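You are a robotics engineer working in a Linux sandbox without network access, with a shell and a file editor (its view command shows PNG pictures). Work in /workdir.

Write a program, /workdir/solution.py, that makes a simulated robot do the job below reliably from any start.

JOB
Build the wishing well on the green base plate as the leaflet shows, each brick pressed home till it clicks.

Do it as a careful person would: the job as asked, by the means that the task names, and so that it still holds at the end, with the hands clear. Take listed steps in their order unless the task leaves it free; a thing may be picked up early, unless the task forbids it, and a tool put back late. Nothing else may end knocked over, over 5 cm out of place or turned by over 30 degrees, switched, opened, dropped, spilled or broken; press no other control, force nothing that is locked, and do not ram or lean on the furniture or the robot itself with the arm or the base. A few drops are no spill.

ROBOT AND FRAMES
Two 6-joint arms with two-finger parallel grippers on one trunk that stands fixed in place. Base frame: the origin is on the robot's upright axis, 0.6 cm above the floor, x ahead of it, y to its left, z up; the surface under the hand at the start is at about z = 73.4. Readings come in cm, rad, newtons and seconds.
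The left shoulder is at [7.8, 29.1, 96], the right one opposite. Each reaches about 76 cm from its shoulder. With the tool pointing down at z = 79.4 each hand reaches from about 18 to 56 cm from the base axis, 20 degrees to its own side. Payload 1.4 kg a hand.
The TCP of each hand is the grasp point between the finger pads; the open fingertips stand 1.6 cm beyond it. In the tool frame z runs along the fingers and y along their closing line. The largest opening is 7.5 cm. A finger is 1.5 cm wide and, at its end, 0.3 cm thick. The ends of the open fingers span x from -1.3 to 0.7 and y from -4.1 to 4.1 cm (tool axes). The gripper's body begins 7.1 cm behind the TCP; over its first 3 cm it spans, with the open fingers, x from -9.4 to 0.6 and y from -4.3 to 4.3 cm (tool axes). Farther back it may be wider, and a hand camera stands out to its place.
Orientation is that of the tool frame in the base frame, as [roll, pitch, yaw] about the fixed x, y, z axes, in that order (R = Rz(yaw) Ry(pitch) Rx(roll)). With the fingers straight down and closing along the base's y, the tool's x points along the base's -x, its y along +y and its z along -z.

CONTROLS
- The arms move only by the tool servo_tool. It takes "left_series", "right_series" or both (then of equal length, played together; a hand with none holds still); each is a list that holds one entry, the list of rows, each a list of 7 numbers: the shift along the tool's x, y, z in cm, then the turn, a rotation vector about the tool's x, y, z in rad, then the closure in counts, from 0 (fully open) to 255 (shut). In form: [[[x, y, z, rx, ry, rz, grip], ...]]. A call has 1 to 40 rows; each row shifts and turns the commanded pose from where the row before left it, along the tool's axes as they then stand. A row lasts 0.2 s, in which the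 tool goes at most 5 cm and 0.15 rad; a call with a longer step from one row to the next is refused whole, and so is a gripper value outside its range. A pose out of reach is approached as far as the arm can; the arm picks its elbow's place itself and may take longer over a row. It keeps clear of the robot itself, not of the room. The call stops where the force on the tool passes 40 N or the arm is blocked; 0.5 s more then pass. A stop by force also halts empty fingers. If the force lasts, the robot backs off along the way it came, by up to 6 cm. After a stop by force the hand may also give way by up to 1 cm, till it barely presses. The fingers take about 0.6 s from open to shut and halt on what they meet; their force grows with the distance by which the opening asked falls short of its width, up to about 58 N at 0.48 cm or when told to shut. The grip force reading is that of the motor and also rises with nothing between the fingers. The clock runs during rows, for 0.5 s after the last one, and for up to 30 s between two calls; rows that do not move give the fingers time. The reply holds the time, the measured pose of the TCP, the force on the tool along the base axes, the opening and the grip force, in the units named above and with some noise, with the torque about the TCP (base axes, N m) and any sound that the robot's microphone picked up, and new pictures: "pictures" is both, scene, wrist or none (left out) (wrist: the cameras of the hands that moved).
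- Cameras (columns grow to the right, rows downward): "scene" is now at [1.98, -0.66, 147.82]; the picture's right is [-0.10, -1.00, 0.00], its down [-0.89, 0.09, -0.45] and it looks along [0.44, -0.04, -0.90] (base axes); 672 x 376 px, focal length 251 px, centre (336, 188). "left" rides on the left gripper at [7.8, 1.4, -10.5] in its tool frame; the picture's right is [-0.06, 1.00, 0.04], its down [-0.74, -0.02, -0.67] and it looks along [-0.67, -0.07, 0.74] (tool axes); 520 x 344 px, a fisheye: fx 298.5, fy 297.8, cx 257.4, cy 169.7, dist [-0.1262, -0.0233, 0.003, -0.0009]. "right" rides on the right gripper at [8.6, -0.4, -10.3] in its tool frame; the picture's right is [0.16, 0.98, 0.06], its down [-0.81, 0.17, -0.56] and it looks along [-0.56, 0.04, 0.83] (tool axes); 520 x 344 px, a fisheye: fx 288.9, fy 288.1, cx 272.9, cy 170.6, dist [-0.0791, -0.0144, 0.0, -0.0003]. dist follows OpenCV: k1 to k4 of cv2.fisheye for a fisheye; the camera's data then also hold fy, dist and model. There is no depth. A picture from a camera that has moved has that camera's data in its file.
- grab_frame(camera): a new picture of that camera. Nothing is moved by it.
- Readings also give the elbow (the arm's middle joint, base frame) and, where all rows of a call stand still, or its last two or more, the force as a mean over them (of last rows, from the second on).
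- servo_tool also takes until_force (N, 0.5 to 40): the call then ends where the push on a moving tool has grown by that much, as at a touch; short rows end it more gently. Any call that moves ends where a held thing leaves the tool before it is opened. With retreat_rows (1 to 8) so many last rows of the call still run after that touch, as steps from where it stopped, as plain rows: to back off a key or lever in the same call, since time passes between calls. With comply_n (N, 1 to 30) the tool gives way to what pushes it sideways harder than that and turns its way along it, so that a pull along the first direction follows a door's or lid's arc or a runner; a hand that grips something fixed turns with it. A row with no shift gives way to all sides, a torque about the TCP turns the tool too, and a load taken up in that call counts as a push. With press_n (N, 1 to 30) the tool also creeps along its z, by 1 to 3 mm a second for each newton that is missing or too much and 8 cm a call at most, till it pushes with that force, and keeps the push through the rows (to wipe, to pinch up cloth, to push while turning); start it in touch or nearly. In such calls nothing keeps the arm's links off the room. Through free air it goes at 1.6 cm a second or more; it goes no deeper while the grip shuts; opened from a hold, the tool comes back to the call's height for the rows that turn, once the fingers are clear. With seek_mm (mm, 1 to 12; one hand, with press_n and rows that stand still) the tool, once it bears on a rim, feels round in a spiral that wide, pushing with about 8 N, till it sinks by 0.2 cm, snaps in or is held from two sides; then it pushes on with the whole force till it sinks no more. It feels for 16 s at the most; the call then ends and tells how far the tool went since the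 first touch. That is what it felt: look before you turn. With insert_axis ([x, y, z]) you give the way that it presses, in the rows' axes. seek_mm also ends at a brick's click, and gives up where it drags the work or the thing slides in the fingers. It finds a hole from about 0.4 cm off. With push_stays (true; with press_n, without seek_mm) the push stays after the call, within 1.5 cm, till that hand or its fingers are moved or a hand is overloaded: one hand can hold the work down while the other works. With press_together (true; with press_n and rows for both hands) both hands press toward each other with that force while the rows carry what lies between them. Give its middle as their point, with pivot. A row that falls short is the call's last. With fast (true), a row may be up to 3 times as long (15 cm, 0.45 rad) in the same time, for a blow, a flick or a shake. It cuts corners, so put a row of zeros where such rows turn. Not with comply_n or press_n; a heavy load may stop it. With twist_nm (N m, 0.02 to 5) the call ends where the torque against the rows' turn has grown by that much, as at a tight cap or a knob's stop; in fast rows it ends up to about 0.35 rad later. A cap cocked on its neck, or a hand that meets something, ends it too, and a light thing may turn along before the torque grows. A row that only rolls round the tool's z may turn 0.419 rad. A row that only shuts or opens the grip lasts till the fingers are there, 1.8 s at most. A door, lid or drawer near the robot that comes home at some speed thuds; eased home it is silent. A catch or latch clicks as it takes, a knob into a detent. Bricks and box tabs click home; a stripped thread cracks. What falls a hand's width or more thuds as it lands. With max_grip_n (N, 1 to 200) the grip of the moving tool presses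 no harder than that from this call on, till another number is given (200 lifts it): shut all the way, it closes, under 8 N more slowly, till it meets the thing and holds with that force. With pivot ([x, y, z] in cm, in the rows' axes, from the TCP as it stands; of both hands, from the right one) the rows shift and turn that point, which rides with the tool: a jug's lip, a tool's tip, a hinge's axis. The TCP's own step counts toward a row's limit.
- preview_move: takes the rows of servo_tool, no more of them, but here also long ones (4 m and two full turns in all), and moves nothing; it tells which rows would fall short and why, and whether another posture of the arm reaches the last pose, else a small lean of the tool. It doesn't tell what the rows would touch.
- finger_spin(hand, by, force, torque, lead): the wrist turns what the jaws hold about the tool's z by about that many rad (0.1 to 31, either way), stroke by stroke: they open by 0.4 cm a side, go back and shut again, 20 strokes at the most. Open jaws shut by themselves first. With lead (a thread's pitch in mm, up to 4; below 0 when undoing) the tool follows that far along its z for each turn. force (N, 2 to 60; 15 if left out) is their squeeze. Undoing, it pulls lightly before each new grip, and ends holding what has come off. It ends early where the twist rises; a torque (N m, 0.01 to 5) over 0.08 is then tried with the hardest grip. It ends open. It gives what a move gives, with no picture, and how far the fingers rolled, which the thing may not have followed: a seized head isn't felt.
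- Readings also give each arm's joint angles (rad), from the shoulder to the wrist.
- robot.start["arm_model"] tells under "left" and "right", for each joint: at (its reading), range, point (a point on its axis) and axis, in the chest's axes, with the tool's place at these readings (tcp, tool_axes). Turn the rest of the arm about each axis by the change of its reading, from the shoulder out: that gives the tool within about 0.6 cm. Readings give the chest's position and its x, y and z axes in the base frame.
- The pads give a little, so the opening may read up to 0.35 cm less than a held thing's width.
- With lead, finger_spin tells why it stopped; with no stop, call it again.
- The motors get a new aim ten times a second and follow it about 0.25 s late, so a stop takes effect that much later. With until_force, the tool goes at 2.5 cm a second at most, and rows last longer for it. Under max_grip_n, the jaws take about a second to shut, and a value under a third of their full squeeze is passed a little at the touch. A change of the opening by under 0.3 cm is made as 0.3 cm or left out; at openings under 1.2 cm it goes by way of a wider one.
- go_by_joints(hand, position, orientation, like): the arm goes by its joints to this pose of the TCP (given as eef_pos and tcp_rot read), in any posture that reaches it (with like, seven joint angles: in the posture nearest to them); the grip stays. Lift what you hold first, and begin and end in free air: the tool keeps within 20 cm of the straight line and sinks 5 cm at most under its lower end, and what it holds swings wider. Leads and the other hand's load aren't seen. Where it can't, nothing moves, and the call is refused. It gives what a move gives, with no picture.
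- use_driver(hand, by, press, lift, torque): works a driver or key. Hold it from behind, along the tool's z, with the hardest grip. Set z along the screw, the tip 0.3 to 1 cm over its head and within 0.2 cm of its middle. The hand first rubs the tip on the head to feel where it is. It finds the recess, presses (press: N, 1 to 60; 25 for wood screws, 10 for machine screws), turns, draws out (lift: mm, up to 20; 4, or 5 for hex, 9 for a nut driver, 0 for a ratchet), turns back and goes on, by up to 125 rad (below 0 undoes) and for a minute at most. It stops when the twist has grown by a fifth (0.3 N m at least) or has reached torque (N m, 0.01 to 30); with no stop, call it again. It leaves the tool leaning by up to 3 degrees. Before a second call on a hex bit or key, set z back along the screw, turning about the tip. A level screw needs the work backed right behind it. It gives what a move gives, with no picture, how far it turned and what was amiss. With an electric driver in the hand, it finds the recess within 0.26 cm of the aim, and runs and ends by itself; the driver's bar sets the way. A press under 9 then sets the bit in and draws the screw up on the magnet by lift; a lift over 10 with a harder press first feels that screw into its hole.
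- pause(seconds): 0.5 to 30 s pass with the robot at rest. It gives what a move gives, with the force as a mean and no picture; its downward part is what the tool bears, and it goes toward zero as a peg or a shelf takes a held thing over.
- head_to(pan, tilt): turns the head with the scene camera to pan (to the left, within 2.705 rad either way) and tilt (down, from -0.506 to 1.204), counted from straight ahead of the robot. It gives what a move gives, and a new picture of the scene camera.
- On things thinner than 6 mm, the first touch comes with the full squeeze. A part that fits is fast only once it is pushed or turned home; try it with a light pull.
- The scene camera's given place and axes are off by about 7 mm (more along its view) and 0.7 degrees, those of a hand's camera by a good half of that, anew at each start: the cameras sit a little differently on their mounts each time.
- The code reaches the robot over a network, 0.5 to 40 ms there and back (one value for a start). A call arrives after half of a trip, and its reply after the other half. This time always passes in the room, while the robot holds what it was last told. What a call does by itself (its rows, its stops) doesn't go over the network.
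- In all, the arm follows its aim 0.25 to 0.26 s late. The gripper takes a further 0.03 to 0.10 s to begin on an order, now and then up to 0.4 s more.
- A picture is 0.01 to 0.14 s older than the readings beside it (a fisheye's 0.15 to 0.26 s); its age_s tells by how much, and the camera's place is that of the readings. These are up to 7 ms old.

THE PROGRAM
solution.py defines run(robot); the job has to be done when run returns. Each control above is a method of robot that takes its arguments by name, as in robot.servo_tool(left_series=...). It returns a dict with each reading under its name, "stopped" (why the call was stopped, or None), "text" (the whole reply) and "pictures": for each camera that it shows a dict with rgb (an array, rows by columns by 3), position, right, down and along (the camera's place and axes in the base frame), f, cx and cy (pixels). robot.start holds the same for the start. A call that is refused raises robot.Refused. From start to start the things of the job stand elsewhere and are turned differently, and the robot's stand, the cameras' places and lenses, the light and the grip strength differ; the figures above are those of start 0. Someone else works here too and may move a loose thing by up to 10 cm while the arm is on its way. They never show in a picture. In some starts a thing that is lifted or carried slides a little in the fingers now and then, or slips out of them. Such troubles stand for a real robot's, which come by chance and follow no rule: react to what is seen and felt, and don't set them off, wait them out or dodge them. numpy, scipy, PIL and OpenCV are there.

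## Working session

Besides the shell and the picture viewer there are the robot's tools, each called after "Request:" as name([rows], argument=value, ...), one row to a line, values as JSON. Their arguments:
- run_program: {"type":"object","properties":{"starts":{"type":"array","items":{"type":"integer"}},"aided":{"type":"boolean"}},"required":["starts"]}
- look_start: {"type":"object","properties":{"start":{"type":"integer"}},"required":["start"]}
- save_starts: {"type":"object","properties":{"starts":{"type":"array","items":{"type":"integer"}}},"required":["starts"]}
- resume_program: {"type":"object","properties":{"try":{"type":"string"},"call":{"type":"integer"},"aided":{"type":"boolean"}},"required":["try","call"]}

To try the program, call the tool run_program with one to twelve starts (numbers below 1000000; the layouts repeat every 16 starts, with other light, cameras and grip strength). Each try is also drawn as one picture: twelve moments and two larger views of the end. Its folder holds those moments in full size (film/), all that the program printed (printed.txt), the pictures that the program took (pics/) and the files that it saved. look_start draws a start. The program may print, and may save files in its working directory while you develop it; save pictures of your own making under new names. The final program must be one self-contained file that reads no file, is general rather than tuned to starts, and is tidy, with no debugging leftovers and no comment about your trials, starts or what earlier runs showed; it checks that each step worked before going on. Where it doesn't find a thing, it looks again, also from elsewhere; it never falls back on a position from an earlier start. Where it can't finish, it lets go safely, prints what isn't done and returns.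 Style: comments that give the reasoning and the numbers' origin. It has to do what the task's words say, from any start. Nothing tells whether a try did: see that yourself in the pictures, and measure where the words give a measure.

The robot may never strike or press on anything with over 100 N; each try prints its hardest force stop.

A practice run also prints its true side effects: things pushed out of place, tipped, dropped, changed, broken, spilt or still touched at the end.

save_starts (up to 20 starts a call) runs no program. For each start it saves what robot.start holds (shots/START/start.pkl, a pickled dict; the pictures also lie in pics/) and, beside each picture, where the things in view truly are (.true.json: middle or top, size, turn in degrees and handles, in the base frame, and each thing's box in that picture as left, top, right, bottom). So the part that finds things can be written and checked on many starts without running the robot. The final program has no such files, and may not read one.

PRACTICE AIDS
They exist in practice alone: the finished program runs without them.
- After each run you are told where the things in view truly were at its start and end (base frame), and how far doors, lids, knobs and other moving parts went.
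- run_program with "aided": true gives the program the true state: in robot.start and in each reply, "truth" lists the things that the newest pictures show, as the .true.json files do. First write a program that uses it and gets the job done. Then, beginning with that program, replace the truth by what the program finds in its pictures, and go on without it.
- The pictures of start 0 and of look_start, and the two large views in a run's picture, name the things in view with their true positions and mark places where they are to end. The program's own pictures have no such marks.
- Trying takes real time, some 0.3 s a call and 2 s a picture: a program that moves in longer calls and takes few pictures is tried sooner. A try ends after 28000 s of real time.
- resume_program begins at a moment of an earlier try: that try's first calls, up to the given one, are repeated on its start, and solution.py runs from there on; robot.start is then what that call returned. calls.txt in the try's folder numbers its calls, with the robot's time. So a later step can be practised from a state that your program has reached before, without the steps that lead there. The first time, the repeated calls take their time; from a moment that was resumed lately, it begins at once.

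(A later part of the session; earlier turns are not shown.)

```bash
cd /workdir; cat src/pb_build.py
```

```text
# --------------------------------------------------------------------------------------
# Building
# --------------------------------------------------------------------------------------

BEARING_DOWN = 3.0  # N; enough to find the studs, and little enough to slide on them
PRESSES = (9, 16, 23, 30, 36)  # N; calls stop at 40


def levelled(T):
    return pose(rot_z(yaw_of(T)), T[:3, 3])


class Builder:
    def __init__(self, robot):
        self.robot, self.site = robot, Site(robot)
        self.planner = Planner(self.site)
        self.to_do = list(LEAFLET)

    # ---- Finding and taking a brick ----

    def find(self, kind):
        """The loose bricks of a kind. If none is known, it looks again, and from elsewhere."""
        site = self.site

        def known():
            return [brick for brick in site.stock if brick.kind is kind]

        hx, hy = site.tray.half
        for distance, count in ((28, 5), (22, 7)):
            places = sorted(product((-hx - 4, -4, hx - 6), np.linspace(-hy - 4, hy + 6, count)),
                            key=lambda p: norm(apply(site.tray.frame, [*p, 0]) - self.last_seen))
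            site.sweep(places, distance, known)
        if not known():
            raise Trouble(f"no {kind.name} is to be seen")
        return known()

    def look_at(self, arm, brick, T):
        """Hovers over the pose T and looks whether the brick is still there, and what is by it."""
        self.last_seen = brick.middle
        self.site.travel(arm, raised(T, 5.5))
        found = self.site.scan(arm.look(), brick.middle)
        log("  hover", [(b.kind.name, round(b.match, 2), (b.middle - brick.middle).round(1)) for b in found])
        same = [b for b in found if b.kind is brick.kind and norm(b.middle - brick.middle) < 3]
        if not same:
            if brick in self.site.stock:
                self.site.stock.remove(brick)
            raise Trouble(f"the {brick.kind.name} is not where it was")
        return same[0]

    def refine(self, arm, brick, height_spread):
        """Measures a loose brick's pose again from close by."""
        view = arm.look()
        T = inv(view.camera) @ match_near(view, brick.kind, brick.pose, 1.2)[1]
        T, _ = view.fit(alone(brick.kind), T, near_to(T, [1, 1, height_spread, 0.01, 0.01, 0.1]),
                        view.hand)
        match = view.search(brick.kind, T, 0)[0]
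        log("  refine", fmt(offset(brick.pose, view.camera @ T)), "%.2f" % match)
        if match < 0.75 * GOOD_MATCH * view.shows(brick.kind, T):
            raise Trouble(f"the {brick.kind.name} has moved")
        brick.pose = view.camera @ T

    def pick(self, move, seats):
        """Takes the brick up. Returns the move as it is after a close look at the brick."""
        arm, site = move.grasp.arm, self.site
        arm.gap = 6.0
        brick = self.look_at(arm, move.brick, approach(move.brick, move.grasp))
        move = self.planner.choose([brick], seats, arm)
        if move.brick is None:
            raise Trouble(f"the {brick.kind.name} needs another plan")
        grasp, kind, obstacles = move.grasp, brick.kind, site.obstacles(brick)
        log("  grasp", arm.name, grasp.tilt, grasp.skew, "cost %.1f" % move.cost, "seat" if move.spot is None else move.spot[:3, 3])
        self.planner.failures.append(approach(brick, grasp))
        # The room beside the brick is shared evenly between it and its neighbours.
        room = obstacles.gap(approach(brick, grasp), hand_balls(arm, 2 * PITCH))
        arm.gap = 2 * PITCH + np.clip(room, 0.7, 1.8) + abs(grasp.skew) / 30
        hold = tip_corners(brick.pose @ grasp.T)[:, 2].min() - brick.bottom
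        site.travel(arm, raised(approach(brick, grasp), brick.top - brick.bottom - hold + 1))
        self.refine(arm, brick, 0.3)

        # Pictures leave the height a few millimetres open, so the fingertips feel for the ground.
        on_ground = raised(approach(brick, grasp), -hold)
        arm.settle(raised(on_ground, brick.top - brick.bottom + 0.3))
        if not arm.sink(raised(on_ground, -1.6)):
            raise Trouble("the fingers found no ground")
        arm.settle(arm.pose, free=False)
        above = tip_corners(arm.pose)[:, 2].min() - brick.bottom
        log("  ground %.2f room %.2f" % (above, room))
        if above > 0.6:
            raise Trouble("the fingers came down on something")
        brick.pose = raised(brick.pose, above)
        self.refine(arm, brick, 0.02)
        for _ in range(3):
            arm.settle(approach(brick, grasp))
            miss = (arm.pose - approach(brick, grasp))[:3, 3]
            if norm(miss[:2]) < 0.2 and abs(miss[2]) < 0.07:
                break
        # Closing centres the brick between the fingers and squares it to them.
        slack = offset(arm.pose, approach(brick, grasp)) * [1, 0, 1, 0, 1, 0]
        arm.grip(0)
        log("  shut", fmt(slack), arm.opening)
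        if not 2.8 < arm.opening < 3.3 + abs(grasp.skew) / 15:
            raise Trouble(f"the fingers did not get hold of the {kind.name}")
        site.stock.remove(brick)
        arm.load = Brick(kind, nudge(slack) @ inv(grasp.T))
        arm.move(raised(arm.pose, 3))
        self.see_load(arm, arm.look())
        self.planner.failures.pop()
        return move

    def see_load(self, arm, view, others=()):
        """Measures how the brick sits in the fingers; it may have slid or tipped."""
        kind, before = arm.load.kind, arm.load.pose
        pads, to_camera = shift(0, 0, TIP_Z - 0.5), inv(arm.mount)
        tries = []
        for angle in np.array([0, -7, 7, -15, 15, -25, 25]) * DEG:
            match, T = view.search(kind, to_camera @ pads @ pose(rot_y(angle)) @ inv(pads) @ before, 0.9)
            tries.append((match - 0.3 * abs(angle), T))
        match, T = best(tries)
        slid = norm(offset(to_camera @ before, T)) > 0.18
        if not slid or match < view.search(kind, to_camera @ before, 0)[0] + 0.03:
            slid, T = False, to_camera @ before

        def prior(T):
            step = offset(pads, arm.mount @ T @ inv(before) @ pads)
            return step / [0.3, 0.1, 0.25 if slid else 0.01, 0.02, 0.15 if slid else 0.01, 0.05]

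        T, _ = view.fit(alone(kind), T, prior, view.hand + list(others))
        arm.load.pose = arm.mount @ T
        self.note = "%s m%.2f%s" % (fmt(offset(pads, arm.load.pose @ inv(before) @ pads)), view.search(kind, T, 0)[0], " SLID" * slid)
        if not others: log("  load", self.note)

    def let_go(self, arm):
        arm.load = None
        arm.grip(max(LOOSE, arm.opening + 1))
        arm.move(raised(arm.pose, 4.5), pace=1.5)

    def set_down(self, arm, spot):
        """Sets the brick down loose, at about that pose."""
        load, self.last_seen = arm.load, spot[:3, 3]
        T = spot @ inv(load.pose)
        self.site.travel(arm, raised(T, 2))
        arm.sink(raised(T, -2))
        arm.settle(arm.pose, free=False)
        self.site.stock.append(Brick(load.kind, levelled(arm.pose @ load.pose)))
        log("  set down", fmt(offset(spot, arm.pose @ load.pose)))
        self.let_go(arm)

    def rake(self, brick):
        """Draws a brick along the ground, with the shut fingertips on its top."""
        arm, T, way = self.planner.rake(brick)
        arm.gap = 6.0
        seen = self.look_at(arm, brick, raised(T, -1))
        T = shift(*seen.middle - brick.middle) @ T
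        arm.gap = 0
        arm.move(raised(T, 1.5))
        arm.sink(raised(T, -1.6))
        start = arm.pose
        for share in np.linspace(0, 1, int(norm(way) / 2) + 1):
            arm.push(-2.5 * UP, tool_tip(arm.pose), arm.angles(shift(*way * share) @ start))
        seen.pose = shift(*(arm.pose - start)[:2, 3], 0) @ seen.pose
        log("  raked", way, (start - T)[:3, 3], (arm.pose - start)[:3, 3])
        arm.move(raised(arm.pose, 3))

    # ---- Seating it ----

    def measure(self, arm, seat, levels=()):
        """The step from the seat to the held brick, both seen in one picture.

        A picture tells a direction far better than a distance. So a brick that rests on one
        of the levels is put there along the line of sight."""
        site, view = self.site, arm.look()
        site.plate = site.see_well(view, moved(inv(arm.mount) @ arm.load.pose, alone(arm.load.kind)))
        self.see_load(arm, view, moved(inv(view.camera) @ site.plate, site.well))
        goal = site.plate @ seat
        miss = offset(goal, arm.pose @ arm.load.pose)
        raw = miss[2]
        sight = miss[:3] - (inv(goal) @ view.camera)[:3, 3]
        for level in levels:
            if abs(miss[2] - level) < 0.4:
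                miss[:3] += sight * (level - miss[2]) / sight[2]
                arm.load.pose = inv(arm.pose) @ goal @ nudge(miss)
        log("   miss", fmt(miss), "raw %.1f" % (raw * 10), "hand", self.note)
        return miss

    def slide(self, arm, seat, miss):
        """Slides the brick toward its seat, and a little past it, while it bears on the studs.

        Friction makes the joints miss by a millimetre, and the studs allow half of that. But
        once they have caught the brick, the loose base plate just goes along with it."""
        goal, start = self.site.plate @ seat, arm.pose
        way = -goal[:3, :2] @ miss[:2] / (norm(miss[:2]) + 1e-6)
        q = arm.angles(goal @ shift(0, 0, miss[2]) @ inv(arm.load.pose))
        for sideways in (0.4, 0.8, 1.2, 1.7, 2.3, 3.0):
            arm.push(sideways * way - BEARING_DOWN * UP, (start @ arm.load.pose)[:3, 3], q, pace=0.3)
            gone = ((arm.pose - start) @ arm.load.pose)[:3, 3]
            if gone @ way > norm(miss[:2]) + 0.15 or gone[2] < -0.25:
                break
        log("   slide", sideways, (goal[:3, :3].T @ gone * 10).round(1))

    def press(self, arm, point):
        """Presses down harder and harder till it clicks. Returns whether it did."""
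        start, heard = arm.pose, len(arm.sounds)
        for force in PRESSES:
            arm.push(-force * UP, point, pace=0.9, still=1)
            if "click" in arm.sounds[heard:]:
                break
        clicked = "click" in arm.sounds[heard:]
        log("   press", force, arm.sounds[heard:], ((arm.pose - start)[:3, 3] * 10).round(1))
        arm.push(-0.3 * force * UP, point, pace=1.5)
        arm.push(-UP, point)
        return clicked

    def seat_brick(self, arm, seat):
        """Brings the held brick onto its studs, presses it home and lets go."""
        site, kind = self.site, arm.load.kind
        # Bricks that the seat touches at its sides: it is approached from away from them, and
        # between two of them their tops are a first level on which the brick may catch.
        beside = [((inv(seat) @ T)[:3, 3], other.height) for other, T, _ in site.well
                  if abs((T - seat)[2, 3]) < 0.1 and norm((T - seat)[:2, 3]) < 2.9 * PITCH]
        aside = -0.25 * np.sign(np.round(sum((place for place, _ in beside), np.zeros(3))))
        shoulder = max((height for _, height in beside), default=0)
        levels = [STUD_H - 0.03] + [shoulder] * (shoulder > 1)
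        if len(beside) > 1:
            aside[:] = 0

        def tool_at(height):
            return site.plate @ seat @ shift(*aside[:2], height) @ inv(arm.load.pose)

        site.travel(arm, tool_at(shoulder + 2.2))
        miss = self.measure(arm, seat)
        if norm(miss[:2]) > 1.5:
            site.travel(arm, tool_at(shoulder + 2.2))
            self.measure(arm, seat)
        for _ in range(3):
            arm.settle(tool_at(shoulder + 0.85))
            miss = self.measure(arm, seat)
            if norm(miss[:2] - aside[:2]) < 0.35 and norm(miss[3:]) < 2 * DEG:
                break
        arm.sounds.clear()
        slid = pressed = 0
        for _ in range(14):
            if min(abs(miss[2] - level) for level in levels) > 0.01:
                arm.sink(tool_at(STUD_H - 0.15))
            point = (arm.pose @ arm.load.pose)[:3, 3]
            arm.push(-BEARING_DOWN * UP, point)
            miss = self.measure(arm, seat, levels)
            off = norm(miss[:2]) + abs(miss[5]) * kind.half[0] / 3
            if off > 0.55 or norm(miss[3:5]) > 6 * DEG:
                arm.move(raised(arm.pose, 1), tool_at(max(miss[2], shoulder) + 0.8))
                miss = self.measure(arm, seat)
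            elif "click" in arm.sounds or (miss[2] < STUD_H and off < (0.13 if slid else 0.07)
                                           and slid >= pressed):
                pressed = slid + 1
                tips = tip_corners(inv(site.plate @ seat) @ arm.pose)[:, 2].min()
                if self.press(arm, point) or "click" in arm.sounds or kind is TILE:
                    self.let_go(arm)
                    return
            elif min(abs(miss[2] - level) for level in levels) < 0.01:
                slid += 1
                self.slide(arm, seat, miss)
        raise Trouble(f"the {kind.name} did not find its studs")

    def height_over_seat(self, arm, kind, seat):
        """How far the brick, seen from above, is from being home. None if it is not there."""
        site, view = self.site, arm.look()
        site.plate = site.see_well(view, moved(inv(view.camera) @ site.plate @ seat, alone(kind)))
        plate = inv(view.camera) @ site.plate
        others = view.hand + moved(plate, site.well)
        match, T = view.search(kind, plate @ seat @ shift(0, 0, 0.15), 0.5)
        T, _ = view.fit(alone(kind), T, near_to(plate @ seat, [0.2, 0.2, 0.2, 0.03, 0.03, 0.05]), others)
        miss = offset(plate @ seat, T)
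        sight = miss[:3] - inv(plate @ seat)[:3, 3]
        miss[:3] -= sight * (miss[:2] @ sight[:2]) / (sight[:2] @ sight[:2])
        log("   check", fmt(miss), "m%.2f" % match, arm.sounds)
        return miss[2] if match > 0.25 and norm(miss[:2]) < 0.15 and -0.3 < miss[2] < 0.65 else None

    def press_on_top(self, arm, kind, seat):
        """Presses a brick that sits on its studs with the shut fingertips."""
        top = apply(self.site.plate @ seat, [-0.7 * (kind is SLOPE), 0, kind.top])
        T = shift(*top - tool_tip(arm.pose)) @ arm.pose
        arm.grip(0)
        arm.move(raised(T, 1.2))
        arm.sink(raised(T, -0.8))
        self.press(arm, tool_tip(arm.pose))
        arm.move(raised(arm.pose, 3.5))
        arm.grip(6.0)

    def make_sure(self, arm, kind, seat):
        """The brick has to look home, and a click has to be the last that was heard of it."""
        for again in (False, True, True):
            height = self.height_over_seat(arm, kind, seat)
            if height is None:
                raise Trouble(f"the {kind.name} is not on its seat")
            if arm.sounds[-1:] == ["click"] and (again or (height < 0.25 and "pop" not in arm.sounds)):
                return
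            self.press_on_top(arm, kind, seat)
        if arm.sounds[-1:] != ["click"]:
            raise Trouble(f"the {kind.name} did not click home")

    # ---- The whole job ----

    def advance(self):
        """Makes one move toward the next brick of the leaflet."""
        step, kind, _ = self.to_do[0]
        seats = [seat for s, k, seat in self.to_do if (s, k) == (step, kind)]
        bricks = self.find(kind)
        move = self.planner.choose(bricks, seats)
        log("STEP", step, kind.name, "t=%.0f" % self.robot.last["time_s"], "cost %.1f" % move.cost, move.brick and move.brick.middle)
        if move.brick is None:
            self.rake(min(bricks, key=lambda brick: brick.middle[0]))
            return
        arm = move.grasp.arm
        move = self.pick(move, seats)
        if move.seat is None:
            self.set_down(arm, move.spot)
            return
        self.seat_brick(arm, move.seat)
        self.make_sure(arm, kind, move.seat)
        self.site.well.append((kind, move.seat, len(self.site.well)))
        self.to_do = [entry for entry in self.to_do if norm((entry[2] - move.seat)[:3, 3]) > 0.1]

    def recover(self):
        """Empties the hands, gently, and lifts them clear."""
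        site = self.site
        for arm in site.working:
            arm.regain_aim()
            if arm.load and arm.opening < 1.5:
                arm.load, self.last_seen = None, tool_tip(arm.pose)
            if arm.load:
                arm.move(raised(arm.pose, 3))
                ways = self.planner.set_downs(arm.load.kind, arm, inv(arm.load.pose), site.obstacles())
                self.set_down(arm, min(ways, key=lambda entry: entry[0])[1])
            elif site.tray:
                self.let_go(arm)

    def persist(self, action, done, tries):
        """Repeats an action till its purpose is served, putting things right after a mishap."""
        reason = "it took too many moves"
        for _ in range(tries):
            try:
                action()
                if done():
                    return
            except (Trouble, self.robot.Refused) as trouble:
                reason = str(trouble)
                log("TROUBLE", reason)
                with suppress(Trouble, self.robot.Refused):
                    self.recover()
        raise Trouble(reason)

    def take_stock(self):
        site = self.site
        hx, side = site.tray.half[0], site.working[0].side
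        self.planner.face_plate()
        self.last_seen = site.plate[:3, 3]
        site.sweep([(x, y * side) for y in (28, 0, -28) for x in (1 - hx, hx - 9)[::1 if y else -1]],
                   29, lambda: False)
        log("stock", sorted(b.kind.name for b in site.stock))

    def build(self):
        try:
            self.persist(self.site.get_bearings, lambda: True, 4)
            self.persist(self.take_stock, lambda: True, 3)
            while self.to_do:
                left = len(self.to_do)
                self.persist(self.advance, lambda: len(self.to_do) < left, 6)
            print("The wishing well is built.")
        except Trouble as trouble:
            print(f"Stopped, since {trouble}. Not built in:",
                  ", ".join(f"{kind.name} (step {step})" for step, kind, _ in self.to_do))
        for arm in self.site.working[:]:
            with suppress(Trouble):
                self.persist(lambda: self.site.park(arm), lambda: True, 3)


def run(robot):
    Builder(robot).build()
```

```bash
cd /workdir; cat src/p6_arm.py src/rec.py
```

```text
# --------------------------------------------------------------------------------------
# Moving an arm
# --------------------------------------------------------------------------------------

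# Each joint acts as a spring toward its aim (N cm per rad, from the force readings under
# load), and its friction stops it about this short of the aim (rad).
STIFFNESS = np.array([8000, 8000, 8000, 1000, 1000, 1000])
FRICTION = np.array([0.004, 0.006, 0.007, 0.006, 0.002, 0.006])
WIDEST = 7.5  # the fingers' opening


class Trouble(Exception):
    """A step has not worked out. It may be tried again after a new look."""


def tool_tip(T):
    return apply(T, [0, 0, TIP_Z])


def bearing(arm, point):
    x, y, _ = point - arm_base(arm.side)
    return np.arctan2(y, x)


class Arm:
    """One arm. Its poses are true ones, as far as the joints' bias is known."""

    def __init__(self, robot, name, side):
        self.robot, self.name, self.side = robot, name, side
        self.bias = np.zeros(6)  # the true angles less the read ones
        self.lag = np.array([-FRICTION, FRICTION])
        self.gap = WIDEST  # the opening that the next move asks for
        self.load = None  # the brick in the fingers, with its pose in the tool's frame
        self.sounds = []
        self.read(robot.start)
        self.aim, self.adrift = self.stated, False
        picture = robot.start["pictures"][name]
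        self.lens = Lens(picture)
        self.stated_mount = self.mount = inv(self.stated) @ camera_pose(picture)

    def read(self, reply):
        turn = Rotation.from_euler("xyz", reply[self.name + "_tcp_rot"])
        self.stated = pose(turn.as_matrix(), reply[self.name + "_eef_pos"])
        self.q = posture(self.side, self.stated)
        self.opening = reply[self.name + "_opening"]
        self.sounds += re.findall("click|pop", str(reply.get("heard")))

    @property
    def pose(self):
        return tool_pose(self.side, self.q + self.bias)

    def angles(self, T):
        """What the joints read with the tool truly at T."""
        return posture(self.side, T) - self.bias

    def leeway(self, T):
        q = posture(self.side, T)
        return min(leeway(q), leeway(q - self.bias))

    def play(self, postures=(), pace=2.0, still=0, pictures="none"):
        """Moves the aim through these joint angles at that pace (cm a row), then waits."""
        closure, rows, aims = int(round(255 * (1 - self.gap / WIDEST))), [], [self.aim]
        for q in postures:
            start, end = posture(self.side, aims[-1]), np.clip(q, LOWEST - 0.03, HIGHEST + 0.03)
            step = offset(aims[-1], tool_pose(self.side, end))
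            count = int(max(norm(step[:3]) / pace, norm(step[3:]) / 0.12)) + 1
            aims += [tool_pose(self.side, q) for q in np.linspace(start, end, count + 1)[1:]]
        aims += [aims[-1]] * still
        for before, after in zip(aims, aims[1:]):
            rows.append([*map(float, offset(before, after)), closure])
        for first in range(0, len(rows), 40):
            part = rows[first:first + 40]
            reply = self.robot.servo_tool(**{self.name + "_series": [part]}, pictures=pictures)
            self.read(reply)
            self.aim = aims[first + len(part)]
            fell_short = re.search("out of reach|would meet", reply["text"])
            if reply["stopped"] or fell_short:
                self.aim = self.stated
                self.adrift = "now the measured" not in reply["text"]
                raise Trouble(f"the {self.name} arm stopped ({reply['stopped'] or fell_short[0]})")
        return reply

    def regain_aim(self):
        """Rows count from the last aim, which a broken-off call leaves unknown: this sets it."""
        if self.adrift:
            self.aim = raised(self.stated, 0.5)
            angles = Rotation.from_matrix(self.aim[:3, :3]).as_euler("xyz")
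            with suppress(self.robot.Refused):
                self.read(self.robot.go_by_joints(hand=self.name, position=self.aim[:3, 3].tolist(),
                                                  orientation=angles.tolist()))
                self.adrift = False

    def move(self, *path, pace=2.0):
        """Goes straight from pose to pose."""
        postures = []
        start = tool_pose(self.side, posture(self.side, self.aim) + self.bias)
        for A, B in zip((start,) + path, path):
            step = offset(A, B)
            shares = np.linspace(0, 1, int(norm(step[:3]) / pace * 1.05) + 2)[1:]
            postures += [self.angles(A @ nudge(step * share)) for share in shares]
        self.play(postures, pace)

    def settle(self, T, free=True):
        """Makes a short, exact move: each joint aims beyond its goal by its last lag in free air."""
        goal, joints = self.angles(T), np.arange(6)
        way, needed = np.int32(goal > self.q), np.abs(goal - self.q) > 0.0009
        aim = np.where(needed, goal + self.lag[way, joints], self.q + self.lag.mean(0))
        self.play([aim], pace=0.9)
        if free:
            lag = np.clip(aim - self.q, -3 * FRICTION, 3 * FRICTION)
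            self.lag[way[needed], joints[needed]] = lag[needed]

    def sink(self, T):
        """Lowers the tool to T in steps that press with a few newtons at the most.

        Returns whether something bore it on the way."""
        for _ in range(12):
            left = max(self.pose[2, 3] - T[2, 3] - 0.7, 0)
            self.settle(raised(T, left), free=False)
            if self.pose[2, 3] - T[2, 3] > left + 0.35:
                return True
            if left == 0:
                break
        return False

    def push(self, force, point, q=None, pace=0.6, still=0):
        """Winds the joints' springs up from the angles q, so that the point pushes with just
        that force. Aiming straight beyond it would also push sideways, on so soft a wrist."""
        wrench = np.r_[force, np.cross(point - self.pose[:3, 3], force)]
        torques = jacobian(self.side, self.q + self.bias).T @ wrench
        self.play([(self.q if q is None else q) + torques / STIFFNESS], pace, still)

    def grip(self, gap):
        self.gap = gap
        self.play(still=1)

    def look(self):
        """A picture with the arm at rest."""
        picture = self.play(still=1, pictures="wrist")["pictures"][self.name]
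        hand = moved(inv(self.mount), finger_parts(self.opening) + [(PALM, np.eye(4), "palm")])
        return View(picture, self.lens, self.pose @ self.mount, hand)

    def find_mount(self, view):
        """Finds where the camera truly sits from the dark fingers in its picture."""
        bright = cv2.GaussianBlur(view.rgb, (0, 0), 1).max(2)
        rows, cols = np.array(bright.shape) // 5
        dark = bright < cv2.threshold(bright[rows:-rows, cols:-cols], 0, 1, cv2.THRESH_OTSU)[0]
        fingers, tool = finger_parts(self.opening), inv(self.stated_mount)

        def prior(T):
            return offset(self.stated_mount, inv(T)) / [0.5, 0.5, 0.7, 0.005, 0.005, 0.005]

        tool, share = view.fit_outline(fingers, tool, dark & ~green_mask(view), prior,
                                       [(PALM, tool, "palm")])
        tool, gain = view.fit(fingers, tool, prior, [(PALM, tool, "palm")])
        return inv(tool), share * gain



# ---- development recorder (not part of the final program) ----
import pickle as _pk, time as _tm, traceback as _tb
np.set_printoptions(precision=2,suppress=True,linewidth=200)
_LOG=open('exp.txt','w'); _R=None
def log(*a): print('%3d'%(_R.n if _R else 0),*a,file=_LOG,flush=True)
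def fmt(d): return '[%4.1f %4.1f %4.1f|%4.1f %4.1f %4.1f]'%(*d[:3]*10,*np.degrees(d[3:]))
class _Rec:
    def __init__(s, robot):
        s._r=robot; s.start=robot.start; s.Refused=robot.Refused; s.n=0; s.last=robot.start
        s.f=open('log.pkl','wb'); s.put('start',{},robot.start)
    def put(s,name,k,o):
        o=dict(o); o['pictures']={c:{**p,'rgb':cv2.imencode('.png',np.asarray(p['rgb']))[1]} for c,p in (o.get('pictures') or {}).items()}
        _pk.dump((s.n,name,k,o),s.f); s.f.flush()
    def __getattr__(s,name):
        fn=getattr(s._r,name)
        def call(**k):
            o=fn(**k); s.n+=1; s.put(name,k,o); s.last=o
            x=[l for l in o['text'].split('\n') if l and not l.startswith(('left_','right_','chest','head','time_s','left joints','right joints','stops so'))]
            if x or o['stopped']: log('      !',o['stopped'] or '',' | '.join(x)[:300])
            return o
        return call
_ST=open('state.pkl','wb')
_look=Arm.look
def _look2(self):
    v=_look(self); S=globals().get('_S')
    if S: _pk.dump(dict(n=_R.n,arm=self.name,bias=self.bias,mount=self.mount,plate=S.plate,tray=S.tray and (S.tray.frame,S.tray.half),well=[(k.name,T) for k,T,_ in S.well],stock=[(b.kind.name,b.pose) for b in S.stock],load=self.load and (self.load.kind.name,self.load.pose)),_ST); _ST.flush()
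    return v
Arm.look=_look2
_init=Site.__init__
def _init2(self,robot): globals()['_S']=self; _init(self,robot)
Site.__init__=_init2
_run=run
def run(robot):
    global _R
    _R=_Rec(robot); t=_tm.time()
    _run(_R); log('END sim %.0f s cpu %.0f s real %.0f s'%(_R.last['time_s'],_tm.process_time(),_tm.time()-t))
```

```bash
cd /workdir; cat src/p1_geometry.py src/p2_shapes.py src/p3_vision.py
```

```text
import re
from collections import namedtuple
from contextlib import suppress
from functools import cache, cached_property
from itertools import product

import cv2
import numpy as np
from scipy import ndimage
from scipy.optimize import least_squares
from scipy.spatial.transform import Rotation

# --------------------------------------------------------------------------------------
# Poses (4 x 4 matrices; cm and rad)
# --------------------------------------------------------------------------------------

DEG = np.pi / 180
UP = np.array([0.0, 0.0, 1.0])
DOWN = np.diag([-1.0, 1.0, -1.0])  # the tool's axes with the fingers straight down


def rot(vector):
    return cv2.Rodrigues(np.asarray(vector, float))[0]


def rotvec(R):
    return Rotation.from_matrix(R).as_rotvec()


def rot_x(angle):
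    return rot([angle, 0, 0])


def rot_y(angle):
    return rot([0, angle, 0])


def rot_z(angle):
    return rot([0, 0, angle])


def pose(R=np.eye(3), p=(0, 0, 0)):
    T = np.eye(4)
    T[:3, :3], T[:3, 3] = R, p
    return T


def shift(x, y, z):
    return pose(p=(x, y, z))


def raised(T, height):
    return shift(0, 0, height) @ T


def inv(T):
    return pose(T[:3, :3].T, -T[:3, :3].T @ T[:3, 3])


def apply(T, points):
    return np.asarray(points, float) @ T[:3, :3].T + T[:3, 3]


def nudge(step):
    """The pose made of a shift (first three numbers) and a rotation vector."""
    return pose(rot(step[3:]), step[:3])


def offset(A, B):
    """The step from A to B in A's axes, so that A @ nudge(step) is B."""
    D = inv(A) @ B
    return np.r_[D[:3, 3], rotvec(D[:3, :3])]


def yaw_of(T):
    return np.arctan2(T[1, 0] - T[0, 1], T[0, 0] + T[1, 1])


def tilt_of(T):
    return np.arccos(np.clip(T[2, 2], -1, 1))


def wrap(angle, period=2 * np.pi):
    return (angle + period / 2) % period - period / 2


def norm(vector):
    return float(np.linalg.norm(vector))


# --------------------------------------------------------------------------------------
# The bricks and the model of the leaflet
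# --------------------------------------------------------------------------------------

# The set is of the common double size: studs 1.6 cm apart, a brick three plates high.
PITCH, PLATE_H, BRICK_H = 1.6, 0.64, 1.92
STUD_R, BORE_R, STUD_H = 0.46, 0.28, 0.42
SEAM = 0.03  # each side stands back this far from the grid
SLOPE_LIP = 0.62  # the upright edge at a slope's low end


class Solid:
    """A convex body, given by planes n.x <= d, or an upright cylinder, with studs on top.

    A brick's frame lies in the middle of its underside, with z up and x along its length;
    a slope falls toward +x."""

    def __init__(self, planes, corners, radius=None, studs=None, height=0.0):
        self.planes = np.array(planes, np.float32)
        self.corners = np.array(corners, float)
        self.radius, self.studs, self.height = radius, studs, height

    def cast(self, eye, rays):
        """For rays (3 x n) from the eye: distance, face number and two shading values."""
        eye = eye.astype(np.float32)
        along = self.planes[:, :3] @ rays + np.float32(1e-9)
        reach = (self.planes[:, 3] - self.planes[:, :3] @ eye)[:, None] / along
        enter = np.where(along < 0, reach, -np.inf)
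        face, near = enter.argmax(0), enter.max(0)
        far = np.where(along > 0, reach, np.inf).min(0)
        shade = np.full((2, len(near)), np.nan, np.float32)  # NaN marks a flat face
        if self.radius:
            first, last = cross_circle(eye[:2, None], rays[:2], self.radius)
            side = first > near
            near, far = np.maximum(near, first), np.minimum(far, last)
            face[side] = 2
            shade[:, side] = (eye[:2, None] + near[side] * rays[:2, side]) / self.radius
        near[(near > far) | (near <= 0)] = np.inf
        if self.studs:
            self.cast_studs(eye, rays, near, face, shade)
        return near, face, shade

    def cast_studs(self, eye, rays, near, face, shade):
        """Adds the hollow studs: faces 8 (wall), 9 (rim), 10 (bore) and 11 (bore's floor)."""
        (x0, nx), (y0, ny) = self.studs
        fall = rays[2] - np.float32(1e-7)
        top, foot = (self.height + STUD_H - eye[2]) / fall, (self.height - eye[2]) / fall
        if nx * ny <= 4 and eye[2] < 0.4 * norm(eye):  # seen from the side: try each stud
            centres = [np.float32([[x0 + i * PITCH], [y0 + j * PITCH]])
                       for i in range(nx) for j in range(ny)]
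        else:  # seen from above, a ray can only meet the stud that it passes nearest to
            first = np.float32([[x0], [y0]])
            cell = np.rint((eye[:2, None] + (top + foot) / 2 * rays[:2] - first) / PITCH)
            centres = [first + PITCH * np.clip(cell, 0, np.float32([[nx - 1], [ny - 1]]))]
        for centre in centres:
            start = np.broadcast_to(eye[:2, None] - centre, rays[:2].shape)
            enter, leave = cross_circle(start, rays[:2], STUD_R)
            at = np.maximum(enter, np.minimum(top, foot))
            hit = np.flatnonzero((at < np.minimum(leave, np.maximum(top, foot))) & (at < near))
            spot = start[:, hit] + at[hit] * rays[:2, hit]
            radius = np.hypot(*spot) + 1e-6
            wall = enter[hit] > top[hit]
            bore = ~wall & (radius < BORE_R)
            back = cross_circle(start[:, hit], rays[:2, hit], BORE_R)[1]
            floor = bore & (back > foot[hit])
            # The rim is rounded off to both sides, so its shading turns with the radius.
            lean = np.where(wall, 1, (2 * radius - STUD_R - BORE_R) / (STUD_R - BORE_R))
            inside = (start[:, hit] + np.minimum(back, foot[hit]) * rays[:2, hit]) / BORE_R
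            near[hit] = at[hit]
            face[hit] = 9 - wall + bore + floor.astype(int)
            shade[:, hit] = np.where(bore, inside, spot / radius * lean)


def cross_circle(start, rays, radius):
    """Where rays in the plane enter and leave a circle about the origin."""
    a = rays[0] ** 2 + rays[1] ** 2 + np.float32(1e-9)
    middle = -(start[0] * rays[0] + start[1] * rays[1]) / a
    room = radius ** 2 - (start[0] * rays[1] - start[1] * rays[0]) ** 2 / a
    half = np.where(room > 0, np.sqrt(np.abs(room) / a), np.float32(-1e6))
    return middle - half, middle + half


def box_planes(x0, x1, y0, y1, z0, z1):
    return [(0, 0, 1, z1), (0, 0, -1, -z0), (1, 0, 0, x1), (-1, 0, 0, -x0),
            (0, 1, 0, y1), (0, -1, 0, -y0)]


def box_corners(x0, x1, y0, y1, z0, z1):
    return [(x, y, z) for x in (x0, x1) for y in (y0, y1) for z in (z0, z1)]


class Kind(Solid):
    """A kind of brick. It looks the same again after a turn by its period."""

    def __init__(self, name, colour, nx, ny, height, form="box"):
        self.name, self.colour, self.form = name, colour, form
        self.half = hx, hy = nx * PITCH / 2 - SEAM, ny * PITCH / 2 - SEAM
        self.period = 2 * np.pi if form == "slope" else np.pi / 2 if nx == ny else np.pi
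        self.top = height + (0 if form == "tile" else STUD_H)
        planes = box_planes(-hx, hx, -hy, hy, 0, height)
        studs = [((1 - nx) * PITCH / 2, nx), ((1 - ny) * PITCH / 2, ny)]
        if form == "slope":
            planes.append(((height - SLOPE_LIP) / hx, 0, 1, height))
            studs[0] = (-PITCH / 2, 1)
        super().__init__(planes[:2] if form == "round" else planes,
                         box_corners(-hx, hx, -hy, hy, 0, self.top),
                         hx if form == "round" else None,
                         None if form == "tile" else studs, height)


BASE = Kind("green base plate", "green", 8, 8, PLATE_H)
TILE = Kind("blue tile", "blue", 2, 2, PLATE_H, "tile")
LONG = Kind("grey 2x6 brick", "grey", 6, 2, BRICK_H)
GREY = Kind("grey 2x2 brick", "grey", 2, 2, BRICK_H)
WHITE = Kind("white round brick", "white", 2, 2, BRICK_H, "round")
PINK = Kind("pink round brick", "pink", 2, 2, BRICK_H, "round")
BEAM = Kind("brown 2x6 plate", "brown", 6, 2, PLATE_H)
PURPLE = Kind("purple 2x2 brick", "purple", 2, 2, BRICK_H)
SLOPE = Kind("purple slope", "purple", 2, 2, BRICK_H, "slope")
YELLOW = Kind("yellow round brick", "yellow", 2, 2, BRICK_H, "round")


def seat(x, y, plates, turn=0.0):
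    """A brick's pose on the base plate: studs from its middle and height in plates."""
    return pose(rot_z(turn), (x * PITCH, y * PITCH, plates * PLATE_H))


# Steps 2 to 10 of the leaflet, in its order (step 1 is the base plate itself).
LEAFLET = [
    (2, TILE, seat(0, 0, 1)),
    (3, LONG, seat(0, 2, 1)), (3, LONG, seat(0, -2, 1)),
    (4, GREY, seat(2, 0, 1)), (4, GREY, seat(-2, 0, 1)),
    (5, WHITE, seat(2, 0, 4)), (5, WHITE, seat(-2, 0, 4)),
    (6, PINK, seat(2, 0, 7)), (6, PINK, seat(-2, 0, 7)),
    (7, BEAM, seat(0, 0, 10)),
    (8, PURPLE, seat(0, 0, 11)), (8, SLOPE, seat(2, 0, 11)), (8, SLOPE, seat(-2, 0, 11, np.pi)),
    (9, SLOPE, seat(1, 0, 14)), (9, SLOPE, seat(-1, 0, 14, np.pi)),
    (10, YELLOW, seat(0, 0, 17)),
]

# A finger in the tool's frame, measured in pictures: its end, its straight edge toward the
# camera, the slanting edge at its back, and its thickness, which grows in two stretches
# (thickness carried on to the end, growth for each cm).
TIP_Z, FINGER_FRONT, FINGER_BACK, FINGER_SLANT = 1.6, 0.6, -0.7, 0.717
FINGER_TAPERS = ((0.258, 0.182), (-0.376, 0.416))


def finger_solid(side, thickness, growth):
    planes = [(0, 0, 1, TIP_Z), (0, 0, -1, 8), (1, 0, 0, FINGER_FRONT), (0, -side, 0, 0),
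              (-1, 0, FINGER_SLANT, FINGER_SLANT * TIP_Z - FINGER_BACK),
              (0, side, growth, thickness + growth * TIP_Z)]
    root = side * (thickness + growth * (8 + TIP_Z))
    return Solid(planes, box_corners(FINGER_BACK, FINGER_FRONT, 0, side * 0.3, TIP_Z, TIP_Z)
                 + box_corners(-8, FINGER_FRONT, 0, root, -8, -8))


FINGERS = [(side, finger_solid(side, *taper)) for side in (1, -1) for taper in FINGER_TAPERS]
# A box round the fingers' roots and their rails, which hide the rest of the picture.
PALM = Solid(box_planes(-9.4, 0.7, -7, 7, -8, -5.5), box_corners(-9.4, 0.7, -7, 7, -8, -5.5))


def finger_parts(opening):
    """The fingers as (solid, pose in the tool's frame, number shared by one finger)."""
    return [(solid, shift(0, side * opening / 2, 0), ("finger", side)) for side, solid in FINGERS]


# --------------------------------------------------------------------------------------
# Seeing: known shapes are drawn into the picture and moved till they explain it
# --------------------------------------------------------------------------------------

FACES = 12  # face numbers of one solid
PATCH, RIM = 18, 3  # the side of a patch and the margin for its blur, in pixels
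BLUR = 1.1  # the lens's blur with our own smoothing, in pixels
GRAIN = 1.5  # what is left of the picture's noise, in grey levels
OPPONENT = np.float32([[0.58, 0.58, 0.58], [0.71, -0.71, 0], [0.41, 0.41, -0.82]])
_gap = np.arange(PATCH)[:, None] + RIM - np.arange(PATCH + 2 * RIM)
SMOOTH = np.float32(np.exp(-_gap ** 2 / (2 * BLUR ** 2)))
SMOOTH /= SMOOTH.sum(1, keepdims=True)
SMOOTH_BETWEEN = (SMOOTH[:, 1:] + SMOOTH[:, :-1]) / 2  # for values between two pixels


class Lens:
    """Turns points in a camera's frame into pixels, and pixels into rays."""

    def __init__(self, picture):
        self.focal = np.array([picture["f"], picture.get("fy", picture["f"])])
        self.centre = np.array([picture["cx"], picture["cy"]])
        self.size = picture["rgb"].shape[1::-1]
        self.angles = np.linspace(0, 1.2, 600)
        if picture.get("model") == "fisheye":
            bend = sum(k * self.angles ** (2 * i + 2) for i, k in enumerate(picture["dist"]))
            radii = self.angles * (1 + bend)
        else:
            radii = np.tan(self.angles)
        self.radii = np.maximum.accumulate(radii) + 1e-6 * self.angles
        self.tables = {}

    def project(self, points):
        points = np.asarray(points, float)
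        aside = np.hypot(points[..., 0], points[..., 1]) + 1e-9
        radius = np.interp(np.arctan2(aside, points[..., 2]), self.angles, self.radii)
        return self.centre + self.focal * points[..., :2] * (radius / aside)[..., None]

    def rays(self, pixels):
        flat = (np.asarray(pixels, float) - self.centre) / self.focal
        radius = np.linalg.norm(flat, axis=-1, keepdims=True) + 1e-9
        angle = np.interp(radius, self.radii, self.angles)
        return np.concatenate([flat / radius * np.sin(angle), np.cos(angle)], -1)

    def table(self, step):
        """For a picture shrunk by step: each pixel's ray, and pixels per sideways radian."""
        if step not in self.tables:
            rows, cols = np.mgrid[:self.size[1] // step, :self.size[0] // step]
            pixels = np.stack([cols, rows], -1) * step + (step - 1) / 2
            # Rays are staggered within their pixels, so that blurred edges fall between them.
            stagger = np.stack([(rows * 2 + cols // 5) % 5, (cols * 2 + rows // 5) % 5], -1)
            rays = self.rays(pixels + (stagger - 2) / 5 * step)
            spread = np.stack([self.rays(pixels + d) - self.rays(pixels - d)
                               for d in np.eye(2) * step / 2] + [self.rays(pixels)], -1)
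            gain = np.linalg.inv(spread + 1e-7 * np.eye(3))[..., :2, :]
            self.tables[step] = np.float32(rays), np.float32(np.clip(gain, -3e3, 3e3))
        return self.tables[step]


class Drawing:
    """Solids (solid, pose in the camera's frame, name) cast into a window of the picture."""

    def __init__(self, lens, step, window, parts):
        x0, y0, x1, y1 = window
        self.rays = lens.table(step)[0][y0:y1, x0:x1]
        size = self.rays.shape[:2]
        self.depth = np.full(size, np.inf, np.float32)
        self.label = np.zeros(size, np.int32)
        self.part = np.full(size, -1, np.int32)
        self.shade = np.full(size + (2,), np.nan, np.float32)
        names = [name for _, _, name in parts]
        for index, (solid, T, name) in enumerate(parts):
            inside = np.zeros(size, np.uint8)
            hull = cv2.convexHull(np.int32(outline(lens, solid, T) / step - (x0, y0)))
            cv2.fillConvexPoly(inside, hull, 1)
            cv2.polylines(inside, [hull], True, 1, 4)
            rows, cols = np.nonzero(inside)
            if len(rows) == 0:
                continue
            rays = np.float32(T[:3, :3].T) @ self.rays[rows, cols].T
            depth, face, shade = solid.cast(inv(T)[:3, 3], rays)
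            front = depth < self.depth[rows, cols]
            where = rows[front], cols[front]
            self.depth[where], self.part[where] = depth[front], index
            self.label[where] = 1 + FACES * names.index(name) + face[front]
            self.shade[where] = shade.T[front]


def outline(lens, solid, T):
    """Pixels round a solid: its corners and, as a fisheye bends edges, points between."""
    corners = apply(T, solid.corners)
    return lens.project(((corners[:, None] + corners) / 2).reshape(-1, 3))


def moved(T, parts):
    return [(solid, T @ local, name) for solid, local, name in parts]


def alone(kind):
    return [(kind, np.eye(4), "loose")]


def edge_field(image):
    """Edges as vectors at twice their angle, which is blind to the sign of the contrast."""
    gx = cv2.Sobel(image, cv2.CV_32F, 1, 0, scale=1 / 8).reshape(*image.shape[:2], -1)
    gy = cv2.Sobel(image, cv2.CV_32F, 0, 1, scale=1 / 8).reshape(gx.shape)
    return np.stack([(gx * gx - gy * gy).sum(-1), 2 * (gx * gy).sum(-1)], -1)


def camera_pose(picture):
    axes = np.array([picture[k] for k in ("right", "down", "along")], float).T
    return pose(Rotation.from_matrix(axes).as_matrix(), picture["position"])


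class View:
    """One picture, with the means to find and to fit shapes in it.

    hand holds the parts of the gripper that stand in the picture, in the camera's frame."""

    def __init__(self, picture, lens, camera, hand=()):
        self.lens, self.rgb = lens, np.asarray(picture["rgb"])
        self.camera, self.hand = camera, list(hand)
        self.images, self.fields = {}, {}

    @cached_property
    def free(self):
        """1 for the pixels that show the room, 0 for the hand and a fisheye's black corners."""
        size = np.array(self.lens.size) // 2
        hidden = np.uint8(Drawing(self.lens, 2, (0, 0, *size), self.hand).part >= 0)
        hidden = cv2.resize(hidden, self.lens.size, interpolation=cv2.INTER_NEAREST)
        hidden |= cv2.morphologyEx(np.uint8(self.rgb.max(2) < 8), cv2.MORPH_OPEN, np.ones((7, 7)))
        return np.float32(cv2.dilate(hidden, np.ones((5, 5))) == 0)

    def shows(self, kind, T):
        """The share of a brick at T (camera's frame) that is in the picture and not hidden."""
        pixels = outline(self.lens, kind, T)
        return ndimage.map_coordinates(self.free, pixels.T[::-1], order=0).mean()

    def image(self, step):
        if step not in self.images:
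            image = np.float32(self.rgb) @ OPPONENT.T
            if step > 1:
                image = cv2.resize(image, None, fx=1 / step, fy=1 / step,
                                   interpolation=cv2.INTER_AREA)
            self.images[step] = cv2.GaussianBlur(image, (0, 0), 0.5 if step == 1 else 0.95)
        return self.images[step]

    def window(self, parts, step, margin):
        pixels = np.concatenate([outline(self.lens, solid, T) for solid, T, _ in parts]) / step
        size = np.array(self.lens.size) // step
        return (np.clip(pixels.min(0) - margin, 0, size).astype(int),
                np.clip(pixels.max(0) + margin, 0, size).astype(int))

    def compare(self, parts, T, others, step):
        """How well the parts at pose T explain the picture, and the way to a better pose.

        Gloss and shadows leave no colour to rely on, so in each small patch every face gets
        the colour (with a gradient) that fits best. What is left over tells how the edges
        should move. Returns the gain over a blank patch, summed, and the normal equations
        for a step of T in its own axes."""
        low, high = self.window(moved(T, parts), step, 3)
        cells = (np.array(self.lens.size) // step - 2 * RIM) // PATCH
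        low = np.clip((low - RIM) // PATCH, 0, cells) * PATCH
        high = np.clip(-(-(high - RIM) // PATCH), 0, cells) * PATCH + 2 * RIM
        if (high - low <= 2 * RIM).any():
            return 0.0, np.zeros((6, 6)), np.zeros(6)
        drawn = Drawing(self.lens, step, (*low, *high), moved(T, parts) + others)
        region = np.s_[low[1]:high[1], low[0]:high[0]]
        ours = (drawn.part >= 0) & (drawn.part < len(parts))
        side = PATCH + 2 * RIM

        def tiles(array):
            windows = np.lib.stride_tricks.sliding_window_view(array, (side, side), (0, 1))
            return windows[::PATCH, ::PATCH]

        core = np.s_[..., RIM:-RIM, RIM:-RIM]
        used = tiles(ours)[core].sum((2, 3)) > 8
        count = int(used.sum())
        if count == 0:
            return 0.0, np.zeros((6, 6)), np.zeros(6)

        # Each face in a patch gives three terms: a colour and its change in two directions.
        label = tiles(drawn.label)[used]
        patch = np.arange(count)[:, None, None]
        total = int(label.max()) + 1
        area = np.bincount((patch * total + label).ravel(), minlength=count * total)
        area = area.reshape(count, total)
        rank = np.minimum(np.argsort(np.argsort(-area, 1), 1), 9)[patch, label]
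        ramp = np.float32(np.mgrid[:side, :side] / side - 0.5)
        shade = tiles(drawn.shade)[used]
        shade = np.where(np.isnan(shade), ramp, shade)
        faces = int(rank.max()) + 1
        sharp = np.zeros((count, 3, faces, side, side), np.float32)
        rows, cols = np.ogrid[:side, :side]
        for term, value in enumerate((1, shade[:, 0], shade[:, 1])):
            sharp[patch, term, rank, rows, cols] = value

        def blurred(array, down=SMOOTH, across=SMOOTH):
            half = (array.reshape(-1, array.shape[-1]) @ across.T)
            return (down @ half.reshape(-1, array.shape[-2], PATCH)).reshape(count, -1, PATCH ** 2)

        terms = blurred(sharp)
        seen = tiles(self.image(step)[region])[used][core].reshape(count, 3, -1)
        seen = seen - seen.mean(2, keepdims=True)
        ridge = np.diag(np.repeat(np.float32([0.02, 0.3, 0.3]), faces))
        colours = np.linalg.solve(terms @ terms.swapaxes(1, 2) + ridge,
                                  terms @ seen.swapaxes(1, 2)).swapaxes(1, 2)
        rest = seen - colours @ terms
        spread = (rest ** 2).mean(2) + GRAIN ** 2
        blank = ramp[core].reshape(2, -1) - ramp[core].mean()
        blank_rest = seen - seen @ blank.T @ blank / (blank[0] ** 2).sum()
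        gain = np.log(((blank_rest ** 2).mean(2) + GRAIN ** 2) / spread).sum()
        gain -= 0.1 * ((area > 3).sum() - count)  # what any further face gains by chance

        # An edge moves with the nearer of its two sides.
        depth = np.where(ours, drawn.depth, np.float32(1))
        point = (drawn.rays * depth[..., None] - np.float32(T[:3, 3])) @ np.float32(T[:3, :3])
        slide = self.lens.table(step)[1][region] * (ours / depth)[..., None, None]
        slide = (slide.reshape(-1, 3) @ np.float32(T[:3, :3])).reshape(slide.shape)
        flow = np.concatenate([slide, np.cross(point[:, :, None], slide)], -1)
        flow_x, flow_y = flow[:, :, 0].copy(), flow[:, :, 1].copy()
        np.copyto(flow_x[:, :-1], flow[:, 1:, 0],
                  where=(drawn.depth[:, 1:] < drawn.depth[:, :-1])[..., None])
        np.copyto(flow_y[:-1], flow[1:, :, 1],
                  where=(drawn.depth[1:] < drawn.depth[:-1])[..., None])
        painted = (colours @ sharp.reshape(count, 3 * faces, -1)).reshape(count, 3, 1, side, side)
        change = -blurred(np.diff(painted, axis=4) * tiles(flow_x)[used][:, None, :, :, :-1],
                          across=SMOOTH_BETWEEN)
        change -= blurred(np.diff(painted, axis=3) * tiles(flow_y)[used][:, None, :, :-1],
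                          down=SMOOTH_BETWEEN)

        # Pixels and patches that stay unexplained (glints, foreign edges) count for less.
        weight = 1 / (1 + (rest ** 2 / spread[..., None]).sum(1, keepdims=True) / 12)
        both = np.concatenate([change, rest], 1)
        weighted = terms * weight
        both -= np.linalg.solve(weighted @ terms.swapaxes(1, 2) + ridge,
                                weighted @ both.swapaxes(1, 2)).swapaxes(1, 2) @ terms
        change, rest = both[:, :18].reshape(count, 3, 6, -1), both[:, 18:, :, None]
        # Some 25 neighbouring pixels share one error, for the blur.
        weighted = change * (weight[:, None] / (25 * spread[..., None, None]))
        return (float(gain), np.float64((weighted @ change.swapaxes(2, 3)).sum((0, 1))),
                np.float64((weighted @ rest).sum((0, 1))[:, 0]))

    def fit(self, parts, T, prior, others=(), steps=(2, 1), rounds=7):
        """Refines T. prior(T) gives what else is known, as errors in standard deviations.

        Returns the pose and its gain."""
        gain = 0.0
        size = max(np.abs(apply(local, solid.corners)).max() for solid, local, _ in parts)
        for step in steps:
            for _ in range(rounds):
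                gain, H, g = self.compare(parts, T, list(others), step)
                error = prior(T)
                J = np.array([(prior(T @ nudge(d * 1e-4)) - error) / 1e-4 for d in np.eye(6)])
                move = np.linalg.solve(H + J @ J.T + 1e-3 * np.eye(6), g - J @ error)
                T = T @ nudge(move)
                if norm(move[:3]) + size * norm(move[3:]) < 0.012 * step ** 2:
                    break
        self.information = H
        return T, gain

    def fit_outline(self, parts, T, mask, prior, others=(), reaches=(12, 4, 1.5)):
        """Pulls the parts' free outline onto the edge of a mask, also from far off.

        Returns the pose and the share of the outline that then lies on that edge."""
        mask = np.uint8(mask)
        distance = (cv2.distanceTransform(1 - mask, cv2.DIST_L2, 5)
                    - cv2.distanceTransform(mask, cv2.DIST_L2, 5))
        distance = cv2.GaussianBlur(np.clip(distance, -200, 200), (0, 0), 1)
        share = 0.0
        for reach in reaches:
            points = self.outline_points(parts, T, others)
            if len(points) < 12:
                return T, 0.0

            def gaps(T):
                pixels = self.lens.project(apply(T, points))
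                return ndimage.map_coordinates(distance, pixels.T[::-1], order=1, mode="nearest")

            def errors(move):
                gap = gaps(T @ nudge(move)) / reach
                soft = np.sign(gap) * np.sqrt(np.log1p(gap ** 2) * 60 / len(points))
                return np.r_[soft, prior(T @ nudge(move))]

            if prior:
                T = T @ nudge(least_squares(lambda x: errors(x - 1), np.ones(6), diff_step=1e-3,
                                            x_scale=[1, 1, 1, 0.1, 0.1, 0.1], method="lm",
                                            max_nfev=100, xtol=1e-3).x - 1)
            share = float(np.mean(np.abs(gaps(T)) < 3))
        return T, share

    def outline_points(self, parts, T, others):
        """Points of the parts that border on the background, in the parts' own frame."""
        low, high = self.window(moved(T, parts), 2, 3)
        if (high - low < 4).any():
            return np.zeros((0, 3))
        drawn = Drawing(self.lens, 2, (*low, *high), moved(T, parts) + list(others))
        edge = ((drawn.part >= 0) & ndimage.binary_dilation(drawn.part < 0)
                & ~ndimage.binary_dilation(drawn.part >= len(parts), iterations=3))
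        return apply(inv(T), drawn.rays[edge] * drawn.depth[edge, None])

    def edges(self, step):
        """The picture's edges; all from about 5 grey levels a pixel on count alike."""
        if step not in self.fields:
            field = edge_field(self.image(step) if step > 1 else
                               cv2.GaussianBlur(self.image(1), (0, 0), 0.8))
            free = cv2.resize(self.free, field.shape[1::-1], interpolation=cv2.INTER_AREA)
            self.fields[step] = field * (free / (np.linalg.norm(field, axis=-1) + 20))[..., None]
        return self.fields[step]

    def search(self, kind, T, reach):
        """Slides the edges of a brick at T over the picture, by up to reach (cm).

        Returns the best match (1 with all edges in place) and the pose that has it."""
        distance, parts = norm(T[:3, 3]), moved(T, alone(kind))
        step = 1 if distance > 24 and reach < 3 else 2
        low, high = self.window(parts, step, 3)
        if (high - low < 8).any():
            return 0.0, T
        label = Drawing(self.lens, step, (*low, *high), parts).label
        if np.count_nonzero(label) < 30:
            return 0.0, T
        label[label == 10], label[label == 12] = 1, 11  # a rim is like the top, a bore all dark
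        masks = np.float32(label[..., None] == np.unique(label))
        lines = edge_field(cv2.GaussianBlur(masks, (0, 0), 0.9))
        length = np.linalg.norm(lines, axis=-1, keepdims=True) + 1e-9
        template = lines - length * lines.sum((0, 1)) / length.sum()  # blind to parallel lines
        template /= (template * lines / length).sum() + 1e-6
        r = int(reach / distance * self.lens.focal[0] / step) + 1
        field = cv2.copyMakeBorder(self.edges(step), r, r, r, r, cv2.BORDER_CONSTANT)
        match = cv2.matchTemplate(field[low[1]:high[1] + 2 * r, low[0]:high[0] + 2 * r],
                                  template, cv2.TM_CCORR)
        row, col = np.unravel_index(match.argmax(), match.shape)
        middle = (low + high) / 2 * step
        before, after = self.lens.rays([middle, middle + np.array([col - r, row - r]) * step])
        return float(match[row, col]), pose(rot(np.cross(before, after))) @ T


def near_to(T, spread):
    """A prior: the pose is T, give or take spread (six numbers, in T's axes)."""
    return lambda other: offset(T, other) / spread
```

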